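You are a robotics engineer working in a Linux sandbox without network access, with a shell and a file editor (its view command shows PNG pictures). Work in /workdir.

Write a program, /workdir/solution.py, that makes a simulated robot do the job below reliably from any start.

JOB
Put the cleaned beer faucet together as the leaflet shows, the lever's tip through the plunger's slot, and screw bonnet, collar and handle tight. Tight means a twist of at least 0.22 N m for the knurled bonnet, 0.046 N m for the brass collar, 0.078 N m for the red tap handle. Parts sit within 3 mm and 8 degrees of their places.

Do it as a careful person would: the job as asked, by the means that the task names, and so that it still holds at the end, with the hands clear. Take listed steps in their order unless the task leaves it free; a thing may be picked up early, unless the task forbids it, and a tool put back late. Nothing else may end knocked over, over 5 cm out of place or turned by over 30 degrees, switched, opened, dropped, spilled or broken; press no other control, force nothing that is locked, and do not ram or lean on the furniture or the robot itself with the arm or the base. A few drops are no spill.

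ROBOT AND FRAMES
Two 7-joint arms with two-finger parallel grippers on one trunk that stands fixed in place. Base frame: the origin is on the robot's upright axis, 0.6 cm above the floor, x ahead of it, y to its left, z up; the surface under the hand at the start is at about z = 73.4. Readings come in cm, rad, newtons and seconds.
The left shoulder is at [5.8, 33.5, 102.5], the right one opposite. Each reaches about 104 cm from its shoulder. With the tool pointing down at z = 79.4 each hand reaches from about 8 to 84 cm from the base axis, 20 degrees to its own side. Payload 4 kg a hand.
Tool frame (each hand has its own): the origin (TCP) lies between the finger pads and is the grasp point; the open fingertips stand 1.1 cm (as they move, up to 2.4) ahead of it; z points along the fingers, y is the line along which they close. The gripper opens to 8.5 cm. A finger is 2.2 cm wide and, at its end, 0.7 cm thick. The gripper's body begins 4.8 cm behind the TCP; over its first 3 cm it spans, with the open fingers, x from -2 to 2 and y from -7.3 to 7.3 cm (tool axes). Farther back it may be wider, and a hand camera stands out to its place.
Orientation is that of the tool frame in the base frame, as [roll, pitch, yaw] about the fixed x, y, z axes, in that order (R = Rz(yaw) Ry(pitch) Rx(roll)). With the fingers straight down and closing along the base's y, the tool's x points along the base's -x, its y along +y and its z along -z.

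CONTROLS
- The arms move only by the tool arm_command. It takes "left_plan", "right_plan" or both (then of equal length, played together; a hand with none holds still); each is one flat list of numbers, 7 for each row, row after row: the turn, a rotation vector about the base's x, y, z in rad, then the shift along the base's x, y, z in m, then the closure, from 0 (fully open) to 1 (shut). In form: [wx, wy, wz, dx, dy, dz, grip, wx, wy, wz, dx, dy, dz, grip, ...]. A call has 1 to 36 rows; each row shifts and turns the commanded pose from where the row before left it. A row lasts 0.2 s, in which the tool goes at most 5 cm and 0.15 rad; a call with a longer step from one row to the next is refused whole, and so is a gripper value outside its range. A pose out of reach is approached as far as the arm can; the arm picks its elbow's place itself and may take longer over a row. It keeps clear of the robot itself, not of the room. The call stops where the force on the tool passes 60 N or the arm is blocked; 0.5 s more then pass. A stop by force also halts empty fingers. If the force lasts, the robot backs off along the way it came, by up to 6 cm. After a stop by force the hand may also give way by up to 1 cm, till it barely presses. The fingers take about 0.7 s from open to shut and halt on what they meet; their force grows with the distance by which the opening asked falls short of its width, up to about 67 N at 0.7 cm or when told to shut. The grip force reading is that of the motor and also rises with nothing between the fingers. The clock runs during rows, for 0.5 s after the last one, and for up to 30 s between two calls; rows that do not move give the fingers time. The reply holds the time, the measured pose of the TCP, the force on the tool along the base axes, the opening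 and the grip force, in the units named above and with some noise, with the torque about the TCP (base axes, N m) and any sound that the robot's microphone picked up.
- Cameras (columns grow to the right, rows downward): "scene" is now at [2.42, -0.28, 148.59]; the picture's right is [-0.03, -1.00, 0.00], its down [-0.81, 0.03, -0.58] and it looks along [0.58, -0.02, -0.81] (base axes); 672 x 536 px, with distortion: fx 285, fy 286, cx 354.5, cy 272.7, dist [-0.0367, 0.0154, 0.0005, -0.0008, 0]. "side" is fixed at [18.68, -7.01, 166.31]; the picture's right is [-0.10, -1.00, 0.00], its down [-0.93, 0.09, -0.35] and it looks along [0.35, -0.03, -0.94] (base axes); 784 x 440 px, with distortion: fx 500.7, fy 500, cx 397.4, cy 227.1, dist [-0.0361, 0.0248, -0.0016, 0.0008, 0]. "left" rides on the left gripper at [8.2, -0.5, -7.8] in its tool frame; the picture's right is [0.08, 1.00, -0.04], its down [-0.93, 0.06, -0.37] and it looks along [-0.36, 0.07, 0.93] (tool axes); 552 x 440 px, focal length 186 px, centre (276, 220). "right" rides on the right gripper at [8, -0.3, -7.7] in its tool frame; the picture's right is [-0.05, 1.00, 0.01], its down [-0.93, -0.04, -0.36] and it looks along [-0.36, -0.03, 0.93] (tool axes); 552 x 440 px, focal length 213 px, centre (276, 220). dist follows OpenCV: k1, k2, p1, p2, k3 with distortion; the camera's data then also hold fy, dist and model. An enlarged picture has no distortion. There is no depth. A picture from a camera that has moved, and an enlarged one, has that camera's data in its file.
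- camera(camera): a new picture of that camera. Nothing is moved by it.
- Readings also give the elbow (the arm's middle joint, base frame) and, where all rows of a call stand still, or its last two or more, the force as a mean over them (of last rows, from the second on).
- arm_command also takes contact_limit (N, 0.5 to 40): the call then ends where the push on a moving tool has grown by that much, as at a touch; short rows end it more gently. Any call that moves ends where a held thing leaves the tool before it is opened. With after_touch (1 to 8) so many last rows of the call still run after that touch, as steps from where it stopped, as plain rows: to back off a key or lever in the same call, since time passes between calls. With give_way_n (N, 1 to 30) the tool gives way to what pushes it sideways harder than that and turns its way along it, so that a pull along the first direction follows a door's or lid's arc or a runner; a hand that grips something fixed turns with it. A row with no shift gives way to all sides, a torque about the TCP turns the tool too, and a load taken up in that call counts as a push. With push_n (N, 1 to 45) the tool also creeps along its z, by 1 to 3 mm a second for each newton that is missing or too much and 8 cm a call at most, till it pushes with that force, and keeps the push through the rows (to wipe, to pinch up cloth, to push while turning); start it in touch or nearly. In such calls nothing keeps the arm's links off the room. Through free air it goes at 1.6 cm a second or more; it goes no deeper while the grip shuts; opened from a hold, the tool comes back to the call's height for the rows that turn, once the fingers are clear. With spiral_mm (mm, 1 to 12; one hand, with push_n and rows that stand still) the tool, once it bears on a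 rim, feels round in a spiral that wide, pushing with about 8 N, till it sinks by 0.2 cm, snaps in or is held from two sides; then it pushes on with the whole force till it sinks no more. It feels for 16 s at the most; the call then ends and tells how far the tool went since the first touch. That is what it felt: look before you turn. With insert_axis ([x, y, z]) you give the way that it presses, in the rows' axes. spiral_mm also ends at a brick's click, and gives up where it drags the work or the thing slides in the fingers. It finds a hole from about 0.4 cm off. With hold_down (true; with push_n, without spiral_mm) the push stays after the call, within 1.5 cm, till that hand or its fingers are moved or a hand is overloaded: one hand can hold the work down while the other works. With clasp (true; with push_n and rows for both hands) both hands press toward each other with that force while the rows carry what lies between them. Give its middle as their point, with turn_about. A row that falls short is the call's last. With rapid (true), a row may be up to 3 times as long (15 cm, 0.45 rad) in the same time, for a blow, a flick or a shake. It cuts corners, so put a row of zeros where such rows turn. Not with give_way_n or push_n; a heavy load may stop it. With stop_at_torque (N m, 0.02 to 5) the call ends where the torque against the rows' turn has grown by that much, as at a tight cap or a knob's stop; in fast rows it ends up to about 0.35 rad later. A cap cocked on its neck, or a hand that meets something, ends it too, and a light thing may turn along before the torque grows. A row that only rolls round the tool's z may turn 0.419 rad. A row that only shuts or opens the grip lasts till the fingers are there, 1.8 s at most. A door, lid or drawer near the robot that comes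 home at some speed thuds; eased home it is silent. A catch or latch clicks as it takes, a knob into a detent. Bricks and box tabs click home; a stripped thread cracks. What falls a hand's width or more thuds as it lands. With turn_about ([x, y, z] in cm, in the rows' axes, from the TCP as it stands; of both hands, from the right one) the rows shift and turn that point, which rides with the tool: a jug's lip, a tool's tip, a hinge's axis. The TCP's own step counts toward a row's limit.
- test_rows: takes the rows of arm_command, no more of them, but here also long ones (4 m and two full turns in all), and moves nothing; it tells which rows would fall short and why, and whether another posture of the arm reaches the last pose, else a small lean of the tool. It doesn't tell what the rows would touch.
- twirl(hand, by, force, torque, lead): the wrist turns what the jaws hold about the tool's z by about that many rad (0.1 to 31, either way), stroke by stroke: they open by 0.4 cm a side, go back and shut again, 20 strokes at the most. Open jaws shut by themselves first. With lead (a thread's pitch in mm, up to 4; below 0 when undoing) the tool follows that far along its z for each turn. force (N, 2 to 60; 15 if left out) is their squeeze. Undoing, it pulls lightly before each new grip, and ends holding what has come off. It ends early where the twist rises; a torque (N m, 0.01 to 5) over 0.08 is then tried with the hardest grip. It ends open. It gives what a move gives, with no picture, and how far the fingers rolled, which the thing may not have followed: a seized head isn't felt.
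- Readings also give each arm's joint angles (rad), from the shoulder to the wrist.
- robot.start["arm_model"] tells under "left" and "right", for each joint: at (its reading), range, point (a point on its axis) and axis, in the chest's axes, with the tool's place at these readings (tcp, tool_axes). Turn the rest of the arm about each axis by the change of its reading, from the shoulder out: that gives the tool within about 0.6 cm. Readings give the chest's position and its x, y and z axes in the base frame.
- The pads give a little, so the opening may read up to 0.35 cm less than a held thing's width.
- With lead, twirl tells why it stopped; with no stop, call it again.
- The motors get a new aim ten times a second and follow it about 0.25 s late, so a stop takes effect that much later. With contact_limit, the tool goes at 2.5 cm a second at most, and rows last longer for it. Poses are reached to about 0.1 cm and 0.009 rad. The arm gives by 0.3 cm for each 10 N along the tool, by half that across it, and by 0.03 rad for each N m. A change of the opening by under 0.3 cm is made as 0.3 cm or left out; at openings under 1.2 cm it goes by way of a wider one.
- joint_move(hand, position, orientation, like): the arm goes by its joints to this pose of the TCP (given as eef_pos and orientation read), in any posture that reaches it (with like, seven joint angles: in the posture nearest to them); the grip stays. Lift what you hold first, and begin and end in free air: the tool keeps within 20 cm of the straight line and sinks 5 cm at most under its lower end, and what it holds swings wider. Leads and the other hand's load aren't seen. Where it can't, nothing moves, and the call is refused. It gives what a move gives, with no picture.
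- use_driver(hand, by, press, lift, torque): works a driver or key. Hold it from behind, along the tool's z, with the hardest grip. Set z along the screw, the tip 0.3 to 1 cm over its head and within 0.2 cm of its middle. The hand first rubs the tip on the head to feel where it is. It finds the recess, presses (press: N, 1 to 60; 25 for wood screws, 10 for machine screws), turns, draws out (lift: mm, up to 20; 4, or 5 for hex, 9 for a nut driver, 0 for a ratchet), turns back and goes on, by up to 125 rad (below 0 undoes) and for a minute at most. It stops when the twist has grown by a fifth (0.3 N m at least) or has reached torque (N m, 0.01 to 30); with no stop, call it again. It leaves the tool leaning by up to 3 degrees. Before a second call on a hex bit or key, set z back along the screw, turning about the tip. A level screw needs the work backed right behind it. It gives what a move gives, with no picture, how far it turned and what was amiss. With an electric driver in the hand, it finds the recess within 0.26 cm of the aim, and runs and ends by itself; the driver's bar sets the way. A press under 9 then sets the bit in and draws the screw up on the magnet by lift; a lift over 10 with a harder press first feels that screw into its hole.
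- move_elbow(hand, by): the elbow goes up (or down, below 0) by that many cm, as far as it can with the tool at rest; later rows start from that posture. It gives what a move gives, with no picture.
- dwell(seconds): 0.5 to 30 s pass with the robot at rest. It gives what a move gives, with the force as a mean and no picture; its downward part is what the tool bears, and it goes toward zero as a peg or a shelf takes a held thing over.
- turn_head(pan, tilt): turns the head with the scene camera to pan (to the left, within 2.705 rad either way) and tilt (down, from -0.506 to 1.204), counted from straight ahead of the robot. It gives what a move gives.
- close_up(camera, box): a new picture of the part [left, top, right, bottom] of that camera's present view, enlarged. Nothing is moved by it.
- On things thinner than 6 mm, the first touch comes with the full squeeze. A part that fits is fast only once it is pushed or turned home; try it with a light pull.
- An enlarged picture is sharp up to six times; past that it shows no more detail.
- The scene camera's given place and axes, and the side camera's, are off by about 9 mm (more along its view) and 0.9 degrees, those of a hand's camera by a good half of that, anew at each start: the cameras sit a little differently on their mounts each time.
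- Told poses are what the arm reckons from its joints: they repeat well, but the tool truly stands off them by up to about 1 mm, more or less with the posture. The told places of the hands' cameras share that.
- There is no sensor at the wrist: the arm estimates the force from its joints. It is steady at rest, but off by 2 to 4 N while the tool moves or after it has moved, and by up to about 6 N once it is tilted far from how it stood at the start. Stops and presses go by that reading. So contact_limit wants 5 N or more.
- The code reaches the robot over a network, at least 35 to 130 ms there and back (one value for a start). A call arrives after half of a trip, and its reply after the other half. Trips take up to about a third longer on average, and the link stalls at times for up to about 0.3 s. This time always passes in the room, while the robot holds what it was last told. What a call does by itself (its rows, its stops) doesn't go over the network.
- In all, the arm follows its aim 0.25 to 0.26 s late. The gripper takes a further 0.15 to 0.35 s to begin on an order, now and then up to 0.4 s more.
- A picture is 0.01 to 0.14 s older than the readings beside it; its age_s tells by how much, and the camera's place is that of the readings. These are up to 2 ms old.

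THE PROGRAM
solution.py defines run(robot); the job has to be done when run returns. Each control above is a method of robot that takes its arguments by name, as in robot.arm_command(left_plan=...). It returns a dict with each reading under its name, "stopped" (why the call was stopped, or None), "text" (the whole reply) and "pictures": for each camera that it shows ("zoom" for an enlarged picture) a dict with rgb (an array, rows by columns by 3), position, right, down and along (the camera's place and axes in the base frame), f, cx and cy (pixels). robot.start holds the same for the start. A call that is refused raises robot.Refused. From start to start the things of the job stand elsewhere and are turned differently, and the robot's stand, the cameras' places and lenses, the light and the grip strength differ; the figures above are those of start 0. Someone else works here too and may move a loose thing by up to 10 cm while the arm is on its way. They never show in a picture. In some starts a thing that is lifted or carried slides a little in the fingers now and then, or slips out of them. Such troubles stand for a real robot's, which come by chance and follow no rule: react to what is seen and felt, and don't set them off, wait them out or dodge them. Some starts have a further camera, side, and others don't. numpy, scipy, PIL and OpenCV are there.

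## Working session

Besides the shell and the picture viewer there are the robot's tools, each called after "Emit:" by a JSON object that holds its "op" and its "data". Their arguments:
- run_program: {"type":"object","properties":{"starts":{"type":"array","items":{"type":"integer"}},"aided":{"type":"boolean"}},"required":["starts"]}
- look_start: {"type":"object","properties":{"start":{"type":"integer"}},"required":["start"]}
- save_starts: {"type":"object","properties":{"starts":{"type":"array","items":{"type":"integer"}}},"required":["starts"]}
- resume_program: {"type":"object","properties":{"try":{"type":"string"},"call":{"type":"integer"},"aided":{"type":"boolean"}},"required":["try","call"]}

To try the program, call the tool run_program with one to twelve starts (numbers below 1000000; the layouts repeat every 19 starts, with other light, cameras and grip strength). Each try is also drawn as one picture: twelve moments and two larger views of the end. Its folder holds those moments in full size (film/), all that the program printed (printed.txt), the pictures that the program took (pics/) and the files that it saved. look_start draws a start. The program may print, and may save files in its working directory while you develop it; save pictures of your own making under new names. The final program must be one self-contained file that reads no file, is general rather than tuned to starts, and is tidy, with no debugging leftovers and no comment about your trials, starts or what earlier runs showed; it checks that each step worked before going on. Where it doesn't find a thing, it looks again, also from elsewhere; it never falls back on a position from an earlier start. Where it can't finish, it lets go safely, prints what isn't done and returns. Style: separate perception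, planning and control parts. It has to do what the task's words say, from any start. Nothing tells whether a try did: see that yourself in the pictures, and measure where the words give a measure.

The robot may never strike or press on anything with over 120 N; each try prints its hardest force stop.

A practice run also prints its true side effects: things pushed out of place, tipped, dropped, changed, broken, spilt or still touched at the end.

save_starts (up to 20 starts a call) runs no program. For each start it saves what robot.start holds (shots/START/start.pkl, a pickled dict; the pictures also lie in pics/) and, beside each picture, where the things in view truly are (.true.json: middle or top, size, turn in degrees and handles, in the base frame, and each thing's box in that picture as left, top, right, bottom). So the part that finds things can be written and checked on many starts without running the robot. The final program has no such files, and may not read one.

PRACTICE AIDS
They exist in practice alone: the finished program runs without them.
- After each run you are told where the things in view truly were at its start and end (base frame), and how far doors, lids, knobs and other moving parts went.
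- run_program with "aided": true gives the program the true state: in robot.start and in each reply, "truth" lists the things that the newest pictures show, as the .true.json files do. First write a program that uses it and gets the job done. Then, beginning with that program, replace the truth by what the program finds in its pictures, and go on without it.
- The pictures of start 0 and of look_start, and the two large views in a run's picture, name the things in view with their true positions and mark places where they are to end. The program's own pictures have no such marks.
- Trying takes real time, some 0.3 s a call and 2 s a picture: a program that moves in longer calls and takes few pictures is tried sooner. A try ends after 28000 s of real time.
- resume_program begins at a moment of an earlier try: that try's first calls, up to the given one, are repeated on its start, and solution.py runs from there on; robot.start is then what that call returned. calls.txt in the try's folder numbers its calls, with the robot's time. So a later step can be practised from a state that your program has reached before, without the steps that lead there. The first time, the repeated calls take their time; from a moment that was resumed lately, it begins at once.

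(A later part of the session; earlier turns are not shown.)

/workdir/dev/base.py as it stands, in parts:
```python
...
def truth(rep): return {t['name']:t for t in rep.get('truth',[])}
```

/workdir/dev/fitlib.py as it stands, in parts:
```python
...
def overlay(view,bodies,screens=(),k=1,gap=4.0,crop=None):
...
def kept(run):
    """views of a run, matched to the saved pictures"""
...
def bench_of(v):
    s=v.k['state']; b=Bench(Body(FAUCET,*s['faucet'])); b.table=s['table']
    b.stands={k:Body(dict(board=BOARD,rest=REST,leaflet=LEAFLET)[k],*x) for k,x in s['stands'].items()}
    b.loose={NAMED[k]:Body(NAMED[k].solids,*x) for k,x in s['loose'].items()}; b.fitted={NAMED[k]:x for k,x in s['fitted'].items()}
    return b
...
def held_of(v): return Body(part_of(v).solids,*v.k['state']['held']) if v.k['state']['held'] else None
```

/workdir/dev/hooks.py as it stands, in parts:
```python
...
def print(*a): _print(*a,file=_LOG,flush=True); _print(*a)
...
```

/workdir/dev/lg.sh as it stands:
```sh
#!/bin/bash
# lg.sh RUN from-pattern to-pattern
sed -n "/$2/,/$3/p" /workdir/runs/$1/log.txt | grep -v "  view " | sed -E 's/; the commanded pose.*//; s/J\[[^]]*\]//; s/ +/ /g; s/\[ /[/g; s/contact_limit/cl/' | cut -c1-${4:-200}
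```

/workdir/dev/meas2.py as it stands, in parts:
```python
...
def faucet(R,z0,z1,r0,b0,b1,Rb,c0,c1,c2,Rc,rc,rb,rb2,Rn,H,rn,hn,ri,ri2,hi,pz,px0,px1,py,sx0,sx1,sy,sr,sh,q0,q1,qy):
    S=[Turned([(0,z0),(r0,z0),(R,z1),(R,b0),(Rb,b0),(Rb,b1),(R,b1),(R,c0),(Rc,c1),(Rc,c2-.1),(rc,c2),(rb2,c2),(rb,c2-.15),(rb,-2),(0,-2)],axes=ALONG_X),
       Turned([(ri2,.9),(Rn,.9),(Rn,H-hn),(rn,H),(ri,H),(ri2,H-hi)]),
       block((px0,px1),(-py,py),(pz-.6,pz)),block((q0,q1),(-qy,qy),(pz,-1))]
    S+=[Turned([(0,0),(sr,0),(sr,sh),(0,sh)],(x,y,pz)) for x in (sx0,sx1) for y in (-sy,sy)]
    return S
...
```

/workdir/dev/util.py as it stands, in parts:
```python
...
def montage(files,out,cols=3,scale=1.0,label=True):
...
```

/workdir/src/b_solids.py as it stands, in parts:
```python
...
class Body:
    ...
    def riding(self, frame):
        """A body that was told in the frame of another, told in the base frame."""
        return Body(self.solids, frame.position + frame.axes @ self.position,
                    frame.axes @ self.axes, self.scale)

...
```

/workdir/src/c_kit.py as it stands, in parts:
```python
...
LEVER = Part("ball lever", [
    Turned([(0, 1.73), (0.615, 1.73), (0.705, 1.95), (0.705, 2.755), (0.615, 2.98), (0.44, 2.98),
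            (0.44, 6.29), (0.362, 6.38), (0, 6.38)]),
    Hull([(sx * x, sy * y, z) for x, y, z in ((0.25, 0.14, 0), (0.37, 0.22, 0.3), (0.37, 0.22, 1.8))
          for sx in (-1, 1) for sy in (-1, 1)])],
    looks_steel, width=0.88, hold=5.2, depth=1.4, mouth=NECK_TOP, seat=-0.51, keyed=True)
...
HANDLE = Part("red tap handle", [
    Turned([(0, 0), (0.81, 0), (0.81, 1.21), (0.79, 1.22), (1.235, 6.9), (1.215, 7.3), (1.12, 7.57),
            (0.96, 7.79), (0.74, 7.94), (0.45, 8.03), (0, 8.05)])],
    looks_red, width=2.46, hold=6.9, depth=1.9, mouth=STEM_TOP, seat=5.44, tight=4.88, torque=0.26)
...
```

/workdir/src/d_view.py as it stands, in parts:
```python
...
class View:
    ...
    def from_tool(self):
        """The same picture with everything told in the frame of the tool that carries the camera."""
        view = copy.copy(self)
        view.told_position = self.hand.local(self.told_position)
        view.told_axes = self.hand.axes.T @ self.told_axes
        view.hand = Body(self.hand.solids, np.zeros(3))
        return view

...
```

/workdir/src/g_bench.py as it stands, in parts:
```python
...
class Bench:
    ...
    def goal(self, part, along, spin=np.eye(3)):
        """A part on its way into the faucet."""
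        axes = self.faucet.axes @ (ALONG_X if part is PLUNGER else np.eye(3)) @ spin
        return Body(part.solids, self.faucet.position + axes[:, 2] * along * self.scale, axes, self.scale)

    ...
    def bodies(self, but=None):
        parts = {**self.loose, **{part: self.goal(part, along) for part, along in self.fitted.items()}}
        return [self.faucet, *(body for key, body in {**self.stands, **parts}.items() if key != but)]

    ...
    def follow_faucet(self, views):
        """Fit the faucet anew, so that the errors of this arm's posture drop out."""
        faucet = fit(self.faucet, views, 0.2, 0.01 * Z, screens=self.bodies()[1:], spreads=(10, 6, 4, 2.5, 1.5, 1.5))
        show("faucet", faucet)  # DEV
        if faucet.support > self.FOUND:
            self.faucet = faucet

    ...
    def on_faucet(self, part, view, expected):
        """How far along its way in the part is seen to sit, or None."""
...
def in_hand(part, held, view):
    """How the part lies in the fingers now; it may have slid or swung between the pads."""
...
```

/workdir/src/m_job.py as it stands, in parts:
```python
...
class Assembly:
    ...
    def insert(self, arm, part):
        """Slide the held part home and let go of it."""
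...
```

View /workdir/tmp/m.png

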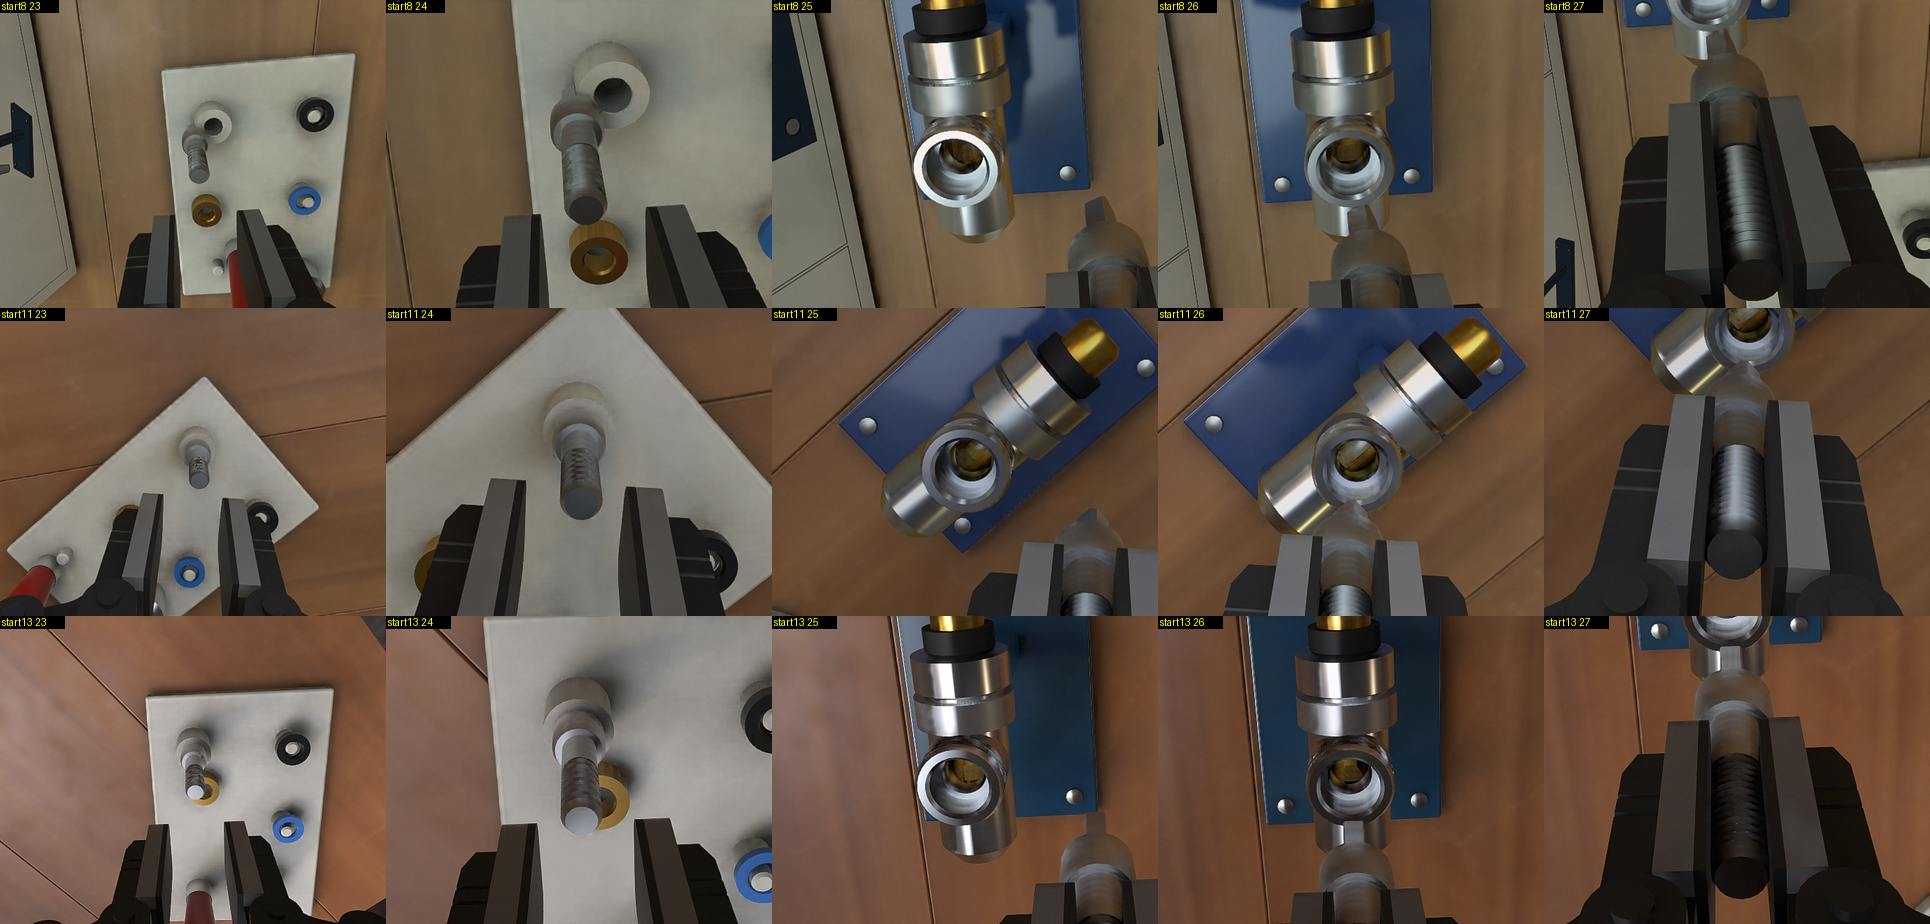

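```bash
cd /workdir/dev && export OMP_NUM_THREADS=1 && cat > /tmp/a.py <<'E'
import sys; sys.path.insert(0,'/workdir/dev')
from fitlib import *
ims=[];lab=[]
for r in ('020_start8','020_start11','020_start13'):
    V=[v for v in kept(r) if 'plunger' in v.tag]
    print(r,[(v.number,v.tag) for v in V])
    for v in V[1:6]:
        ims.append(v.rgb); lab.append(r[4:]+' %d'%v.number)
montage(ims,'/workdir/tmp/m.png',5,0.7,lab)
E
python3 /tmp/a.py; ./lg.sh 020_start8 "## pick valve" "## pick ball" 230
```

```text
020_start8 [(17, 'pick valve plunger'), (18, 'pick valve plunger'), (19, 'insert valve plunger'), (20, 'insert valve plunger'), (21, 'insert valve plunger'), (22, 'insert valve plunger')]
020_start11 [(17, 'pick valve plunger'), (18, 'pick valve plunger'), (19, 'insert valve plunger'), (20, 'insert valve plunger'), (21, 'insert valve plunger'), (22, 'insert valve plunger')]
020_start13 [(17, 'pick valve plunger'), (18, 'pick valve plunger'), (19, 'insert valve plunger'), (20, 'insert valve plunger'), (21, 'insert valve plunger'), (22, 'insert valve plunger')]
## pick valve plunger cpu 32
 plan valve plunger 1.022910501878499 right [-0.025 -0.137 0. -1.751]
 [82.7] r n17 d[37.36 41.18 -11.6 ] p[77.23 -16.87 88.42] lean[-0.025 -0.137] yaw-1.753 f[1.2 -0.6 -0.8] w3.0 g0.0 
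 FIT valve plunger [78.515 -10.722 76.35 ] x [-0. -0. -1.] z [-0.177 -0.984 0. ] s1.054 sup0.60 0.6 0.62 [0.67 0.55 0.35] ERR[-0.07 0.01 0.05]
 FIT valve plunger [80.141 -9.899 76.35 ] x [-0. -0. -1.] z [-0.261 -0.965 0. ] s1.054 sup0.07 0.23 0.15 [1.17 1.22 1.16] ERR[1.27 0.9 0.05]
 [84.2] r n3 d[-0.13 0.01 -6.53] p[77.15 -16.81 81.9 ] lean[-0.025 -0.137] yaw-1.753 f[0.4 -0.7 -1.7] w3.0 g0.0 
 FIT valve plunger [78.496 -10.729 76.35 ] x [-0. -0. -1.] z [-0.176 -0.984 0. ] s1.054 sup0.65 0.65 0.7 [0.68 0.53 0.3 ] ERR[-0.09 0. 0.05]
 [87.3] r n11 d[-0.01 -0.01 -4.2 ] {'cl': 10} p[77.14 -16.84 77.67] lean[-0.025 -0.137] yaw-1.753 f[1. -1. -2.8] w3.0 g0.0 
 [88.3] r n2 d[0.03 -0.02 0. ] p[77.16 -16.84 77.71] lean[-0.026 -0.139] yaw-1.753 f[1. -1. -2.7] w3.0 g0.0 
 [90.6] r n3 d[0. 0. 0.] p[77.24 -16.85 77.74] lean[-0.022 -0.138] yaw-1.742 f[0.8 -1.1 -1.8] w1.92 g48.8 
 TRUE valve plunger ([78.0, -13.9, 76.4], -102.0, 3, [75.4, 77.5])
 [93.2] r n10 d[-0.02 0.02 4.2 ] {'cl': 20} p[77.2 -16.84 81.91] lean[-0.024 -0.138] yaw-1.744 f[-0.4 -2.2 -0.9] w1.92 g48.7 
## insert valve plunger cpu 33
 [95.6] r n9 d[-13.78 17.36 6.48] p[63.43 0.6 88.46] lean[0.012 -0.141] yaw-1.471 f[1.2 0. -1.5] w1.92 g48.7 
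 [96.8] r n3 d[0. 0. -5.51] p[63.45 0.48 82.87] lean[0.013 -0.143] yaw-1.473 f[-1. -0.4 0. ] w1.92 g48.2 
 [97.9] r n2 d[3.45 0.35 0.49] p[66.92 0.84 83.37] lean[0.013 -0.143] yaw-1.472 f[-0.1 1. 1.6] w1.92 g48.4 
 FIT held was [6.252 -0.029 1.376] x [-0. -0.14 0.99] z [-1. 0.005 0.001] s1.054 sup0.00 
 FIT held same [6.244 -0.012 1.365] x [-0. -0.14 0.99] z [-1. 0.006 -0.004] s1.054 sup0.36 
 FIT held other [6.247 -0.012 1.361] x [-0.01 -0.14 0.99] z [-1. 0.006 -0.004] s1.054 sup0.36 
 TRUE valve plunger ([66.9, 3.8, 82.0], -86.0, 3, [81.0, 83.1])
 FIT valve plunger [66.484 7.07 82.011] x [0. -0.01 -1. ] z [0.105 -0.994 0.006] s1.054 sup0.00 ERR[-0.07 -0.03 0.03]
 key -12.000000000000002 [0.13 0.11 0.1 0.13 0.22 0.45 0.62 0.19 0.05 0.06 0.06 0.07 0.09 0.09 0.25 0.37 0.24 0.15 0.12 0.11 0.21]
 FIT faucet [65.936 11.438 81.956] x [0.11 -0.99 0. ] z [0. 0. 1.] s1.054 sup0.66 
 [99.9] r n2 d[-0.11 0.68 -0.05] p[66.78 1.52 83.36] lean[0.021 -0.141] yaw-1.472 f[0.5 1. 1.7] w1.92 g48.7 
 [100.9] r n2 d[0. -0.04 -0.03] p[66.76 1.51 83.35] lean[0.021 -0.141] yaw-1.472 f[0.6 0.9 1.7] w1.92 g49.1 
 [101.9] r n2 d[-0.02 -0.01 -0.03] p[66.74 1.51 83.2 ] lean[0.021 -0.141] yaw-1.472 f[0.5 1.6 1.4] w1.92 g48.7 
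 [102.9] r n2 d[-0.02 0. 0.05] p[66.76 1.5 83.3 ] lean[0.021 -0.141] yaw-1.472 f[0.7 1.3 1. ] w1.92 g48.8 
 [103.9] r n2 d[0.02 0.09 0. ] p[66.74 1.61 83.28] lean[0.021 -0.141] yaw-1.472 f[0.2 0.9 0.6] w1.92 g48.3 
 [105.6] r n21 d[-0.59 5.54 0. ] {'cl': 8} p[66.63 2.4 83.24] lean[0.018 -0.138] yaw-1.466 f[-2.3 -0.9 2.2] w1.92 g49.2 stopped in row 5 (right hand): the force on the tool changed by as much as was asked
 at [0.051 -0.087 4.52 ]
 [125.6] r n3 d[0. 0. 0.] {'push_n': 8, 'spiral_mm': 3, 'insert_axis': [-0.107, 0.994, -0.0]} p[66.24 6.86 83.36] lean[0. -0.162] yaw-1.456 f[0.1 -8. -1.1] w1.92 g49.0 the right tool went since the first touch: [0.06, 0.05, 0.07]
 at [0.058 -0.019 0.072]
 [127.8] r n3 d[0. 0. 0.] p[66.26 6.86 83.36] lean[-0.001 -0.162] yaw-1.456 f[0. -2.1 -0.4] w3.0 g0.0 
 [129.2] r n4 d[0.02 0. 4.2 ] p[65.92 7.65 87.7 ] lean[0.01 -0.171] yaw-1.448 f[-0.1 -3.4 -0.3] w3.0 g0.1 
 [130.2] r n2 d[0.34 -0.79 -0.14] p[66.3 6.86 87.63] lean[0.002 -0.161] yaw-1.456 f[0.1 -2.2 -0.9] w3.0 g0.0 
 FIT faucet [65.903 11.449 81.998] x [0.11 -0.99 0. ] z [0. 0. 1.] s1.054 sup0.62 
 FIT valve plunger [65.717 13.147 81.996] x [-0. 0. -1.] z [0.109 -0.994 -0.003] s1.054 sup0.56 0.56 0.63 [0.78 0.66 0.43] ERR[-0.12 0.05 0.09]
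 FIT valve plunger [65.713 13.162 81.997] x [-0. 0. -1.] z [0.109 -0.994 -0. ] s1.054 sup0.55 0.55 0.63 [0.78 0.65 0.44] ERR[-0.13 0.06 0.1 ]
 along valve plunger -1.6208783828237248
 TRUE valve plunger ([66.2, 9.8, 81.9], -84.0, 6, [80.8, 83.0])
## pick ball lever cpu 34
```

View /workdir/tmp/m.png

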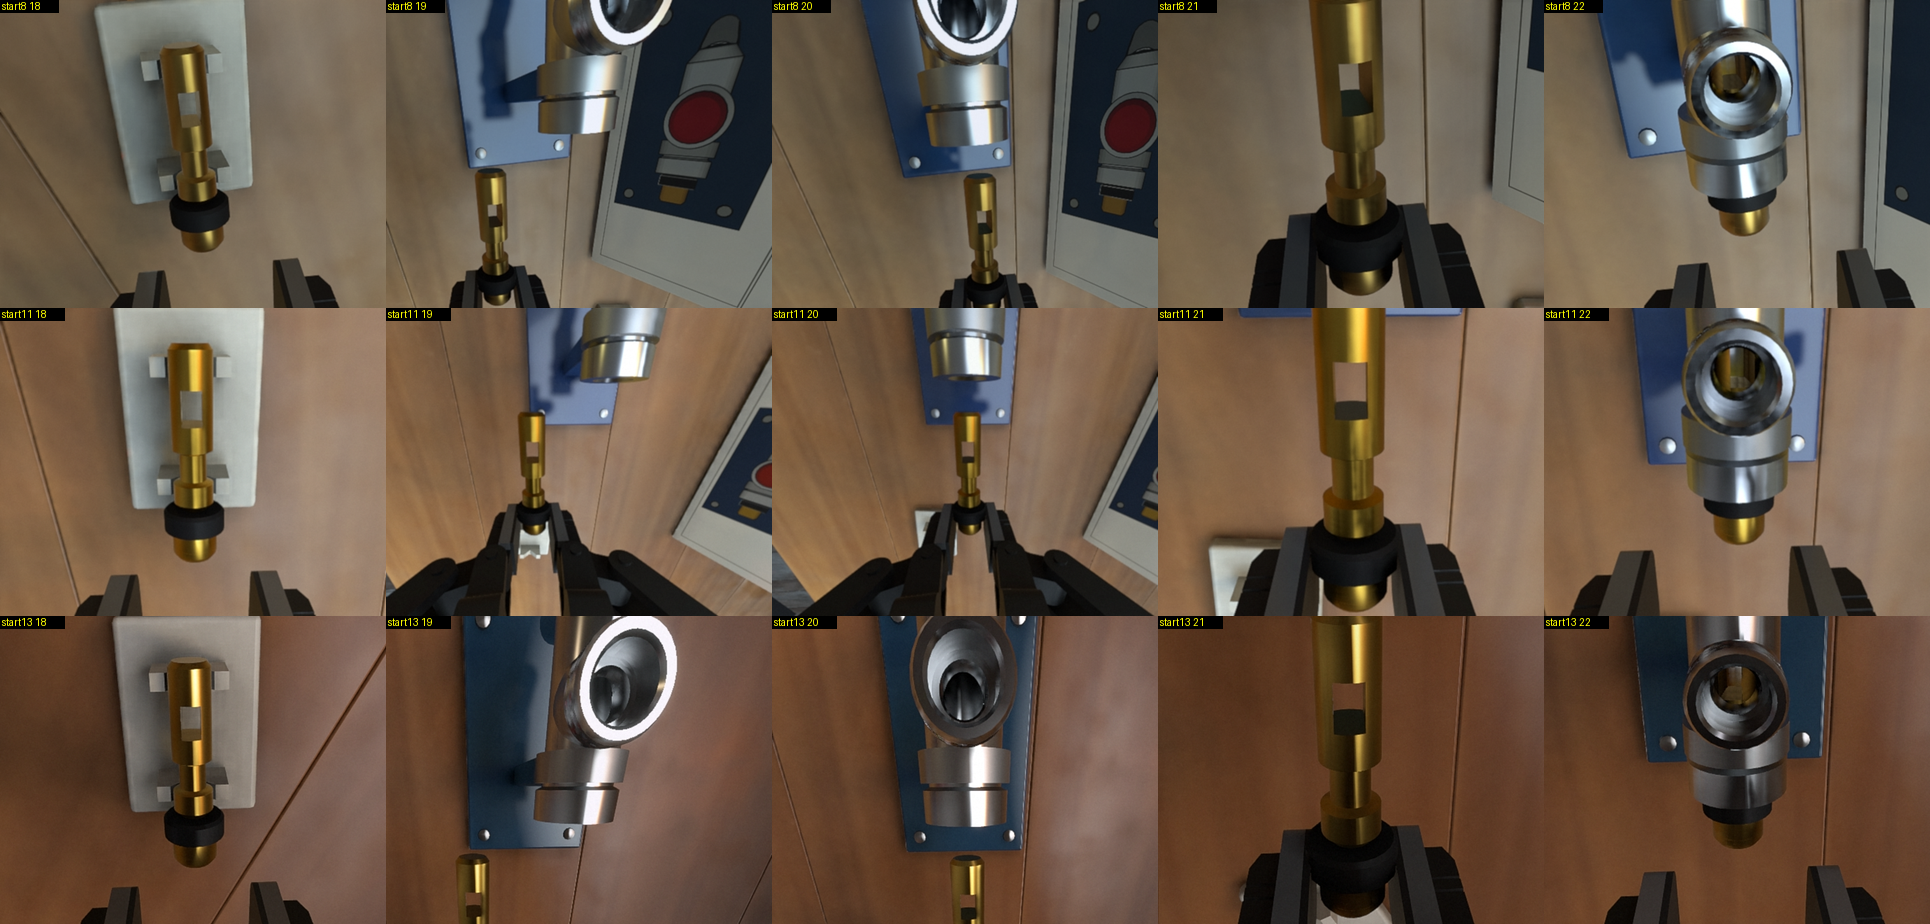

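```bash
cd /workdir/dev && export OMP_NUM_THREADS=1; ./lg.sh 020_start8 "## insert ball" "## pick black" 230 | head -32; echo; ./lg.sh 020_start13 "## insert ball" "## pick black" 230 | tail -14;  ./lg.sh 020_start13 "## tighten red" "## xx" 260
cat > /tmp/a.py <<'E'
import sys; sys.path.insert(0,'/workdir/dev')
from fitlib import *
ims=[];lab=[]
for r in ('020_start11','020_start13'):
    V=[v for v in kept(r) if 'tighten red' in v.tag]
    for v in V[:4]:
        b=bench_of(v); b.follow_faucet([v]); a=b.on_faucet(HANDLE,v,b.fitted[HANDLE]); t=v.truth['red tap handle']
        print(r,v.number,a,(t['foot_top_z'][0]-b.faucet.position[2])/b.scale)
        ims.append(overlay(v,[b.goal(HANDLE,a or 5)],b.bodies(but=HANDLE))); lab.append(r[4:]+' %d'%v.number)
montage(ims,'/workdir/tmp/m.png',4,0.85,lab)
E
python3 /tmp/a.py | grep -v FIT
```

```text
## insert ball lever cpu 34
 [154.9] l n8 d[0.88 -18.1 7.84] p[62.39 11.03 93.01] lean[0. -0.004] yaw1.681 f[1.8 1. -1.9] w0.93 g57.6 
 [156.0] l n2 d[0. 0. 0.] p[62.38 11.05 93.02] lean[0. -0.004] yaw1.681 f[1.7 1.1 -2. ] w0.93 g57.1 
 [157.1] l n2 d[3.48 0.38 0.01] p[65.78 11.42 93.05] lean[0. -0.002] yaw1.681 f[-0.3 0.3 -1.1] w0.93 g57.7 
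 FIT held was [-0.01 0.02 6.41] x [1. -0. 0.] z [0. -0.004 -1. ] s1.054 sup0.00 
 FIT held same [-0.022 0.014 6.405] x [1. -0. -0.] z [-0.003 -0.007 -1. ] s1.054 sup0.46 
 FIT held other [0.55 0.009 6.071] x [0.98 -0. -0.2 ] z [-0.195 -0.004 -0.981] s1.054 sup0.36 
 TRUE ball lever ([65.8, 11.4, 90.2], -62.0, 0, [86.9, 93.6])
 FIT ball lever [65.774 11.441 86.645] x [0.11 -0.99 0. ] z [0.005 0.004 1. ] s1.054 sup0.00 ERR[-0.01 0.05 -0.19]
 key 24.000000000000004 [0.19 0.16 0.15 0.12 0.07 0.06 0.06 0.1 0.14 0.19 0.22 0.23 0.24 0.26 0.29 0.35 0.41 0.51 0.59 0.55 0.38]
 FIT faucet [65.996 11.403 81.982] x [0.11 -0.99 0. ] z [0. 0. 1.] s1.054 sup0.66 
 [158.9] l n2 d[0.07 -0.08 -1.94] p[65.85 11.39 91.18] lean[0.01 -0.008] yaw1.681 f[2.4 0.7 -0.2] w0.93 g58.0 
 [159.9] l n2 d[0.03 -0.07 -0.04] p[65.87 11.26 91.07] lean[0.01 -0.008] yaw1.681 f[0.9 0.7 -1. ] w0.93 g57.4 
 [160.9] l n2 d[0.03 -0.03 -0.01] p[65.93 11.27 91.07] lean[0.01 -0.008] yaw1.681 f[1.7 1.1 -0.6] w0.93 g56.9 
 [164.1] l n14 d[0. 0. -3.48] {'cl': 8} p[65.98 11.36 88.23] lean[0.011 -0.007] yaw1.681 f[1. -0.7 1.5] w0.93 g57.3 stopped in row 13 (left hand): the force on the tool changed by as much as was asked
 at [-0.045 0.02 0.381]
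 [181.4] l n3 d[0. 0. 0.] {'push_n': 8, 'spiral_mm': 3, 'insert_axis': [-0.0, -0.0, -1.0]} p[65.97 11.51 88.22] lean[-0.018 -0.01 ] yaw1.653 f[-0.5 -0.7 7. ] w0.93 g57.2 the left tool went since the first touch: [0.03, 0.15, -0.01
 at [-0.009 0.024 0.371]
 [183.8] l n9 d[0. -0.15 3.9 ] {'cl': 20} p[66.14 11.63 91.55] lean[0.008 -0.013] yaw1.662 f[1.7 -1.2 -1.2] w0.93 g57.5 
 [185.0] l n3 d[-0.17 -0.27 0.57] {'cl': 20} p[65.98 11.36 92.1 ] lean[0. -0.004] yaw1.678 f[1.2 -0.7 -0.7] w0.93 g57.6 
 [186.0] l n2 d[-3.48 -0.37 0.89] p[62.45 10.94 93. ] lean[-0.001 -0.006] yaw1.678 f[1.8 0.3 -1.2] w0.93 g57.2 
 [187.1] l n2 d[3.48 0.37 0.02] p[65.96 11.33 93.02] lean[0. -0.004] yaw1.678 f[1.3 -1. -0.7] w0.93 g57.4 
 FIT held was [-0.022 0.014 6.405] x [1. -0. -0.] z [-0.003 -0.007 -1. ] s1.054 sup0.46 
 FIT held same [-0.017 0.019 6.404] x [1. -0. -0.01] z [-0.008 -0.009 -1. ] s1.054 sup0.43 
 FIT held other [0.113 0.015 6.134] x [1. -0. -0.01] z [-0.005 -0.011 -1. ] s1.054 sup0.38 
 TRUE ball lever ([66.0, 11.3, 90.2], -63.0, 0, [86.8, 93.5])
 FIT ball lever [65.962 11.348 86.616] x [0.11 -0.99 0.01] z [0.004 0.009 1. ] s1.054 sup0.00 ERR[-0.02 0.08 -0.22]
 key 21.0 [0.2 0.18 0.18 0.19 0.17 0.13 0.12 0.18 0.28 0.28 0.25 0.25 0.25 0.26 0.28 0.39 0.48 0.51 0.5 0.45 0.39]
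 FIT faucet [65.986 11.417 81.947] x [0.11 -0.99 0. ] z [0. 0. 1.] s1.054 sup0.64 
 [189.0] l n2 d[-0.01 -0.01 -1.96] p[65.94 11.28 91.09] lean[0.008 -0.006] yaw1.678 f[0.1 0.4 -0.9] w0.93 g57.8 
 [190.0] l n2 d[-0.02 0.04 0.01] p[65.95 11.28 91.08] lean[0.008 -0.006] yaw1.678 f[0.4 0.5 -0.9] w0.93 g57.5 
 [191.0] l n2 d[0.01 0.03 -0.01] p[65.95 11.38 91.09] lean[0.008 -0.006] yaw1.678 f[0.3 0. -1.1] w0.93 g58.1 

 FIT faucet [56.496 -4.183 81.632] x [0.15 -0.99 0. ] z [0. 0. 1.] s1.049 sup0.67 
 [126.9] l n2 d[0.04 0.15 -1.97] p[56.45 -4.02 90.82] lean[-0.017 0.008] yaw1.717 f[1.2 -1.1 1.3] w0.93 g31.7 
 [127.8] l n2 d[0.03 0.07 0.02] p[56.58 -3.94 90.83] lean[-0.015 0.008] yaw1.717 f[1.8 -1. 1. ] w0.93 g32.2 
 [128.8] l n2 d[0.03 -0.13 0.01] p[56.56 -4.05 90.8 ] lean[-0.015 0.008] yaw1.717 f[1.4 -0.3 1.5] w0.93 g31.5 
 [132.1] l n14 d[0. 0. -3.46] {'cl': 8} p[56.54 -4.07 87.43] lean[-0.017 0.008] yaw1.717 f[-0.2 -0.7 3.3] w0.93 g31.1 
 at [-0.006 0.013 -0.116]
 [133.7] l n3 d[0. 0. 0.] p[56.53 -4.08 87.25] lean[-0.017 0.008] yaw1.717 f[-0.6 -0.2 1.3] w1.92 g0.1 
 [135.0] l n4 d[-0.05 0.06 4.08] p[56.5 -4.03 91.37] lean[-0.025 0.007] yaw1.717 f[-0.6 -1.3 2.1] w1.92 g0.0 
 FIT faucet [56.472 -4.182 81.642] x [0.14 -0.99 0. ] z [0. 0. 1.] s1.049 sup0.70 
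 FIT ball lever [56.467 -4.186 80.977] x [0.14 -0.99 -0. ] z [-0.001 -0.003 1. ] s1.049 sup0.65 0.65 1.0 [1.07 1.01 0.99] ERR[-0.04 0.1 -0.17]
 FIT ball lever [56.466 -4.19 81.105] x [0.14 -0.99 -0.01] z [0. -0.012 1. ] s1.049 sup0.64 0.64 0.99 [1.06 1. 0.99] ERR[-0.03 0.07 -0.05]
 along ball lever -0.6336430904174187
 TRUE ball lever ([56.5, -4.3, 84.5], -82.0, 0, [81.2, 87.8])
## pick black ball washer cpu 35
## tighten red tap handle cpu 51
 [541.1] l n3 d[0.11 0.03 0.64] p[56.35 -4.17 99.59] lean[0.003 -0.004] yaw1.459 f[0.4 -1.1 0.2] w3.59 g0.0 
 FIT faucet [56.463 -4.201 81.706] x [0.15 -0.99 0. ] z [0. 0. 1.] s1.049 sup0.69 
 FIT red tap handle [56.45 -4.202 87.175] x [0.15 -0.99 0. ] z [0.004 0.004 1. ] s1.049 sup0.75 0.75 0.69 [1.03 0.56 0.45] ERR[-0.03 0.01 -0.2 ]
 FIT red tap handle [56.456 -4.209 87.413] x [0.15 -0.99 -0. ] z [0.001 -0.005 1. ] s1.049 sup0.66 0.66 0.69 [1.03 0.55 0.45] ERR[-0.04 -0.03 0.04]
 along red tap handle 5.211030390495683
 TRUE red tap handle ([56.5, -4.2, 91.6], 93.0, 0, [87.4, 95.8])
 [544.2] l n11 d[-0.01 -0.01 -4.59] {'cl': 10} p[56.37 -4.2 94.93] lean[0.003 -0.004] yaw1.459 f[0.4 -1.3 1.4] w3.59 g0.1 
 [545.2] l n2 d[0.03 0. 0.03] p[56.46 -4.21 95.07] lean[0.003 -0.004] yaw1.459 f[1.2 -0.3 -1.7] w3.59 g0.0 
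 [608.4] l {'by': 31, 'force': 15, 'torque': 0.26, 'lead': 1.5} p[56.51 -4.23 94.72] lean[0.006 0.005] yaw-0.472 f[-0.9 -1. 1. ] w3.77 g0.1 fingers rolled: 14.486 | strokes: 6
 FIT faucet [56.532 -4.25 81.674] x [0.15 -0.99 0. ] z [0. 0. 1.] s1.049 sup0.58 
 FIT red tap handle [56.528 -4.252 86.648] x [0.15 -0.99 0. ] z [-0.001 0. 1. ] s1.049 sup0.75 0.75 0.53 [0.87 0.51 0.4 ] ERR[0.02 -0.05 -0.33]
 FIT red tap handle [56.517 -4.246 86.997] x [0.15 -0.99 0.01] z [-0.014 0.006 1. ] s1.049 sup0.59 0.59 0.56 [0.86 0.49 0.39] ERR[-0.04 -0.02 0.02]
 along red tap handle 4.7402032613467755
 TRUE red tap handle ([56.5, -4.2, 91.2], -18.0, 0, [87.0, 95.4])
 [612.3] l n15 d[0.02 -0.02 -0.11] {'cl': 10} p[56.53 -4.23 94.54] lean[0.005 -0.001] yaw1.458 f[0. 0.3 -0.8] w3.77 g0.0 
 [613.2] l n2 d[-0. 0.02 0.03] p[56.55 -4.21 94.57] lean[0.005 -0.001] yaw1.456 f[0.2 1.7 -0.9] w3.77 g0.1 
 [656.4] l {'by': 31, 'force': 15, 'torque': 0.26, 'lead': 1.5} p[56.52 -4.14 94.37] lean[0.003 -0.009] yaw1.060 f[0.8 0. 1.8] w3.74 g0.0 fingers rolled: 7.54 | strokes: 5 | stopped: the twist at the wrist rose to the torque asked for
 FIT faucet [56.516 -4.168 81.643] x [0.15 -0.99 0. ] z [0. 0. 1.] s1.049 sup0.69 
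 FIT red tap handle [56.513 -4.172 86.58 ] x [0.15 -0.99 -0. ] z [-0.001 -0.002 1. ] s1.049 sup0.81 0.81 0.5 [0.88 0.48 0.36] ERR[0.01 0.02 -0.2 ]
 FIT red tap handle [56.512 -4.176 86.771] x [0.15 -0.99 -0.01] z [-0.006 -0.009 1. ] s1.049 sup0.72 0.72 0.53 [0.86 0.46 0.35] ERR[-0.01 -0.01 -0.01]
 along red tap handle 4.7043557271878305
 TRUE red tap handle ([56.5, -4.2, 91.0], -97.0, 0, [86.8, 95.2])
 [658.1] l n4 d[-0. -0.03 0.01] {'cl': 10} p[56.56 -4.14 94.4 ] lean[-0.003 0.002] yaw1.458 f[0.7 -1.7 0.6] w3.74 g0.0 
 [670.4] l {'by': 31, 'force': 15, 'torque': 0.26, 'lead': 1.5} p[56.47 -4.18 94.42] lean[-0.004 0.002] yaw1.334 f[0.8 -2.1 1.3] w3.66 g0.0 fingers rolled: 0.035 | strokes: 2 | stopped: the twist at the wrist rose to the torque asked for
 FIT faucet [56.508 -4.172 81.631] x [0.15 -0.99 0. ] z [0. 0. 1.] s1.049 sup0.72 
 FIT red tap handle [56.506 -4.173 86.548] x [0.15 -0.99 0. ] z [0.001 0. 1. ] s1.049 sup0.76 0.76 0.63 [0.92 0.5 0.39] ERR[0.01 0.03 -0.23]
 FIT red tap handle [56.51 -4.182 86.759] x [0.15 -0.99 -0.01] z [-0.003 -0.008 1. ] s1.049 sup0.71 0.71 0.68 [0.91 0.49 0.39] ERR[-0. -0.01 -0.02]
 along red tap handle 4.685052620564895
 TRUE red tap handle ([56.5, -4.2, 91.0], -97.0, 0, [86.8, 95.2])
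 [672.1] l n4 d[0. 0. 4.2] p[56.43 -4.2 98.68] lean[-0.004 0.002] yaw1.334 f[2. 0.4 -1.7] w3.66 g0.0 
 [672.8] l n1 d[-0.04 -0.02 0.36] p[56.45 -4.2 98.98] lean[-0.004 0.002] yaw1.334 f[0. 0.3 -1.3] w3.66 g0.1 
 [677.1] l n18 d[-16.43 62.2 1.02] p[39.9 58.11 99.98] lean[-0.002 -0.001] yaw2.200 f[-0.2 -0.8 1.2] w3.66 g0.1 
done
 cpu 52.659796554
020_start11 67 4.903470681221009 4.950896036095853
020_start11 68 4.665101821667515 4.763458693904029
020_start11 69 4.548750088988806 4.759916479448592
020_start11 70 4.602005784316631 4.818091238941723
020_start13 67 5.211030390495683 5.425582768732089
020_start13 68 4.7402032613467755 5.07528519612516
020_start13 69 4.7043557271878305 4.914095237117082
020_start13 70 4.685052620564895 4.925018382775164
```

View /workdir/tmp/m.png

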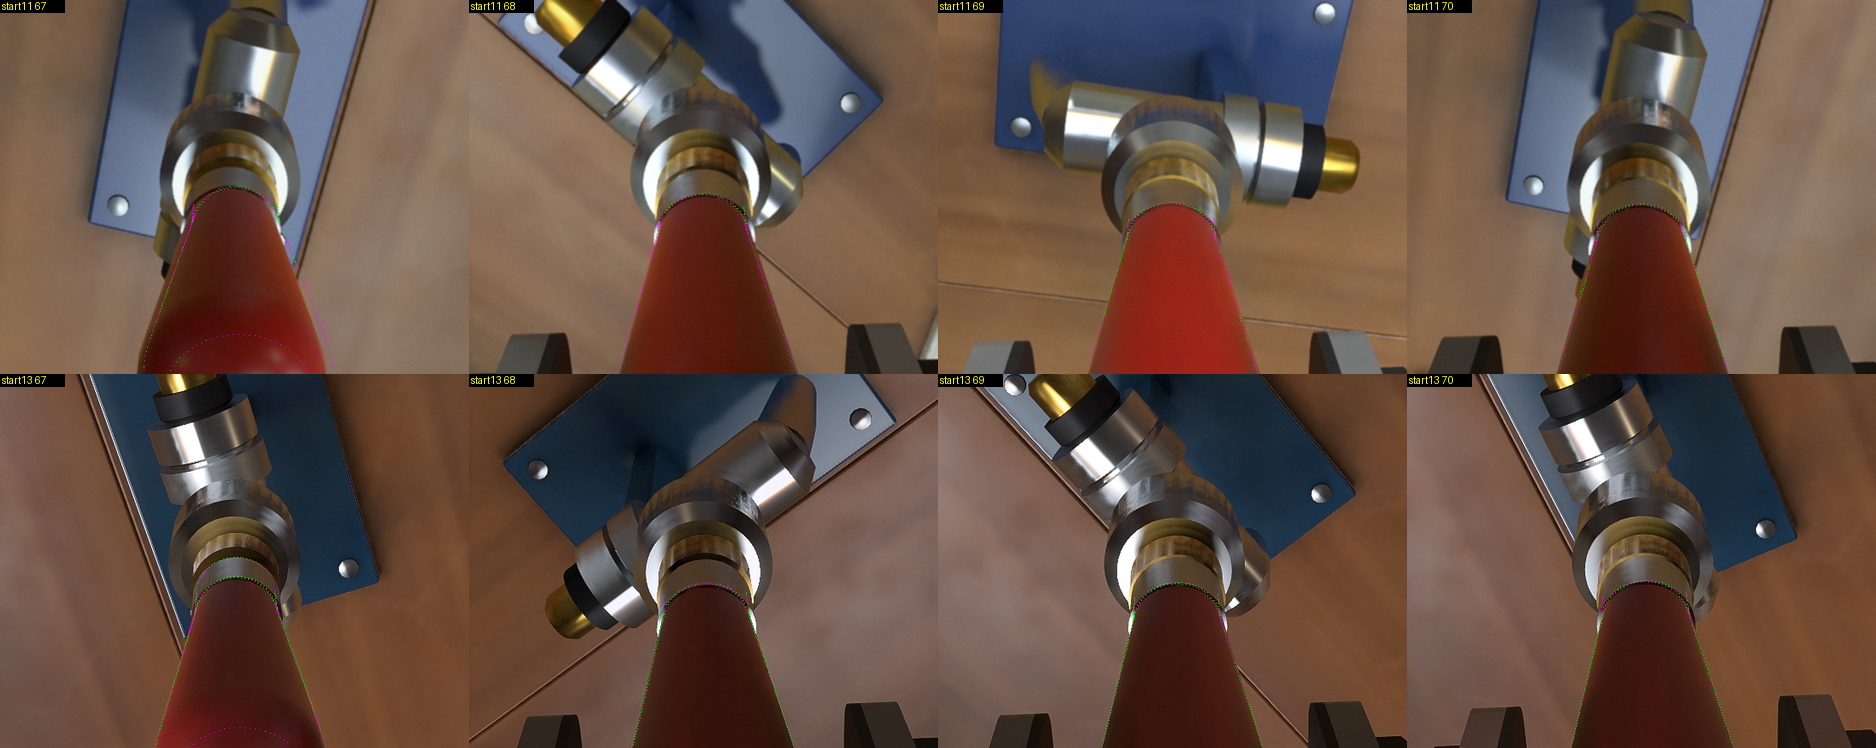

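```bash
cd /workdir/dev && export OMP_NUM_THREADS=1; cat > /tmp/a.py <<'E'
import sys; sys.path.insert(0,'/workdir/dev')
from fitlib import *
ims=[];lab=[]
for r in ('020_start8','020_start11','020_start13'):
    K=kept(r); v=K[27]; h=in_hand(LEVER,held_of(v),v); t=v.truth['ball lever']
    print(r,h.riding(v.hand).position,t['centre'],t['foot_top_z'])
    ims.append(overlay(v.from_tool(),[h],k=2,crop=30)); lab.append(r)
    if r!='020_start8':
        v=K[28]; b=bench_of(v); b.follow_faucet([v]); ims.append(overlay(v,[b.goal(LEVER,LEVER.seat)],b.bodies(but=LEVER),k=2,crop=30)); lab.append(r)
montage(ims,'/workdir/tmp/m.png',5,1.0,lab)
E
python3 /tmp/a.py
```

```text
    FIT held was [-0.01  0.02  6.41] x [ 1. -0.  0.] z [ 0.    -0.004 -1.   ] s1.054 sup0.00
    FIT held same [-0.022  0.014  6.405] x [ 1. -0. -0.] z [-0.003 -0.007 -1.   ] s1.054 sup0.46
    FIT held other [0.55  0.009 6.071] x [ 0.98 -0.   -0.2 ] z [-0.195 -0.004 -0.981] s1.054 sup0.36
020_start8 [65.767 11.434 86.674] [65.8, 11.4, 90.2] [86.9, 93.6]
    FIT held was [-1.127 -0.003  6.403] x [0.69 0.71 0.15] z [ 0.207  0.001 -0.978] s1.076 sup0.00
    FIT held same [-1.123  0.009  6.401] x [0.69 0.71 0.14] z [ 0.202  0.002 -0.979] s1.076 sup0.41
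    FIT held other [-1.286  0.008  6.942] x [0.7  0.71 0.11] z [ 0.147  0.003 -0.989] s1.076 sup0.49
020_start11 [ 64.955 -12.514  87.488] [65.1, -12.3, 90.9] [87.5, 94.4]
    FIT faucet [ 64.895 -12.806  82.994] x [-0.26 -0.96  0.  ] z [0. 0. 1.] s1.076 sup0.60
    FIT held was [ 0.006 -0.02   6.447] x [1. 0. 0.] z [ 0.004  0.004 -1.   ] s1.049 sup0.00
    FIT held same [-0.004 -0.021  6.45 ] x [1.   0.   0.01] z [ 0.013  0.009 -1.   ] s1.049 sup0.47
    FIT held other [-1.252 -0.019  6.995] x [0.99 0.   0.11] z [ 0.106 -0.001 -0.994] s1.049 sup0.47
020_start13 [56.441 -4.18  86.29 ] [56.5, -4.3, 89.8] [86.4, 93.1]
    FIT faucet [56.472 -4.182 81.642] x [ 0.14 -0.99  0.  ] z [0. 0. 1.] s1.049 sup0.70
```

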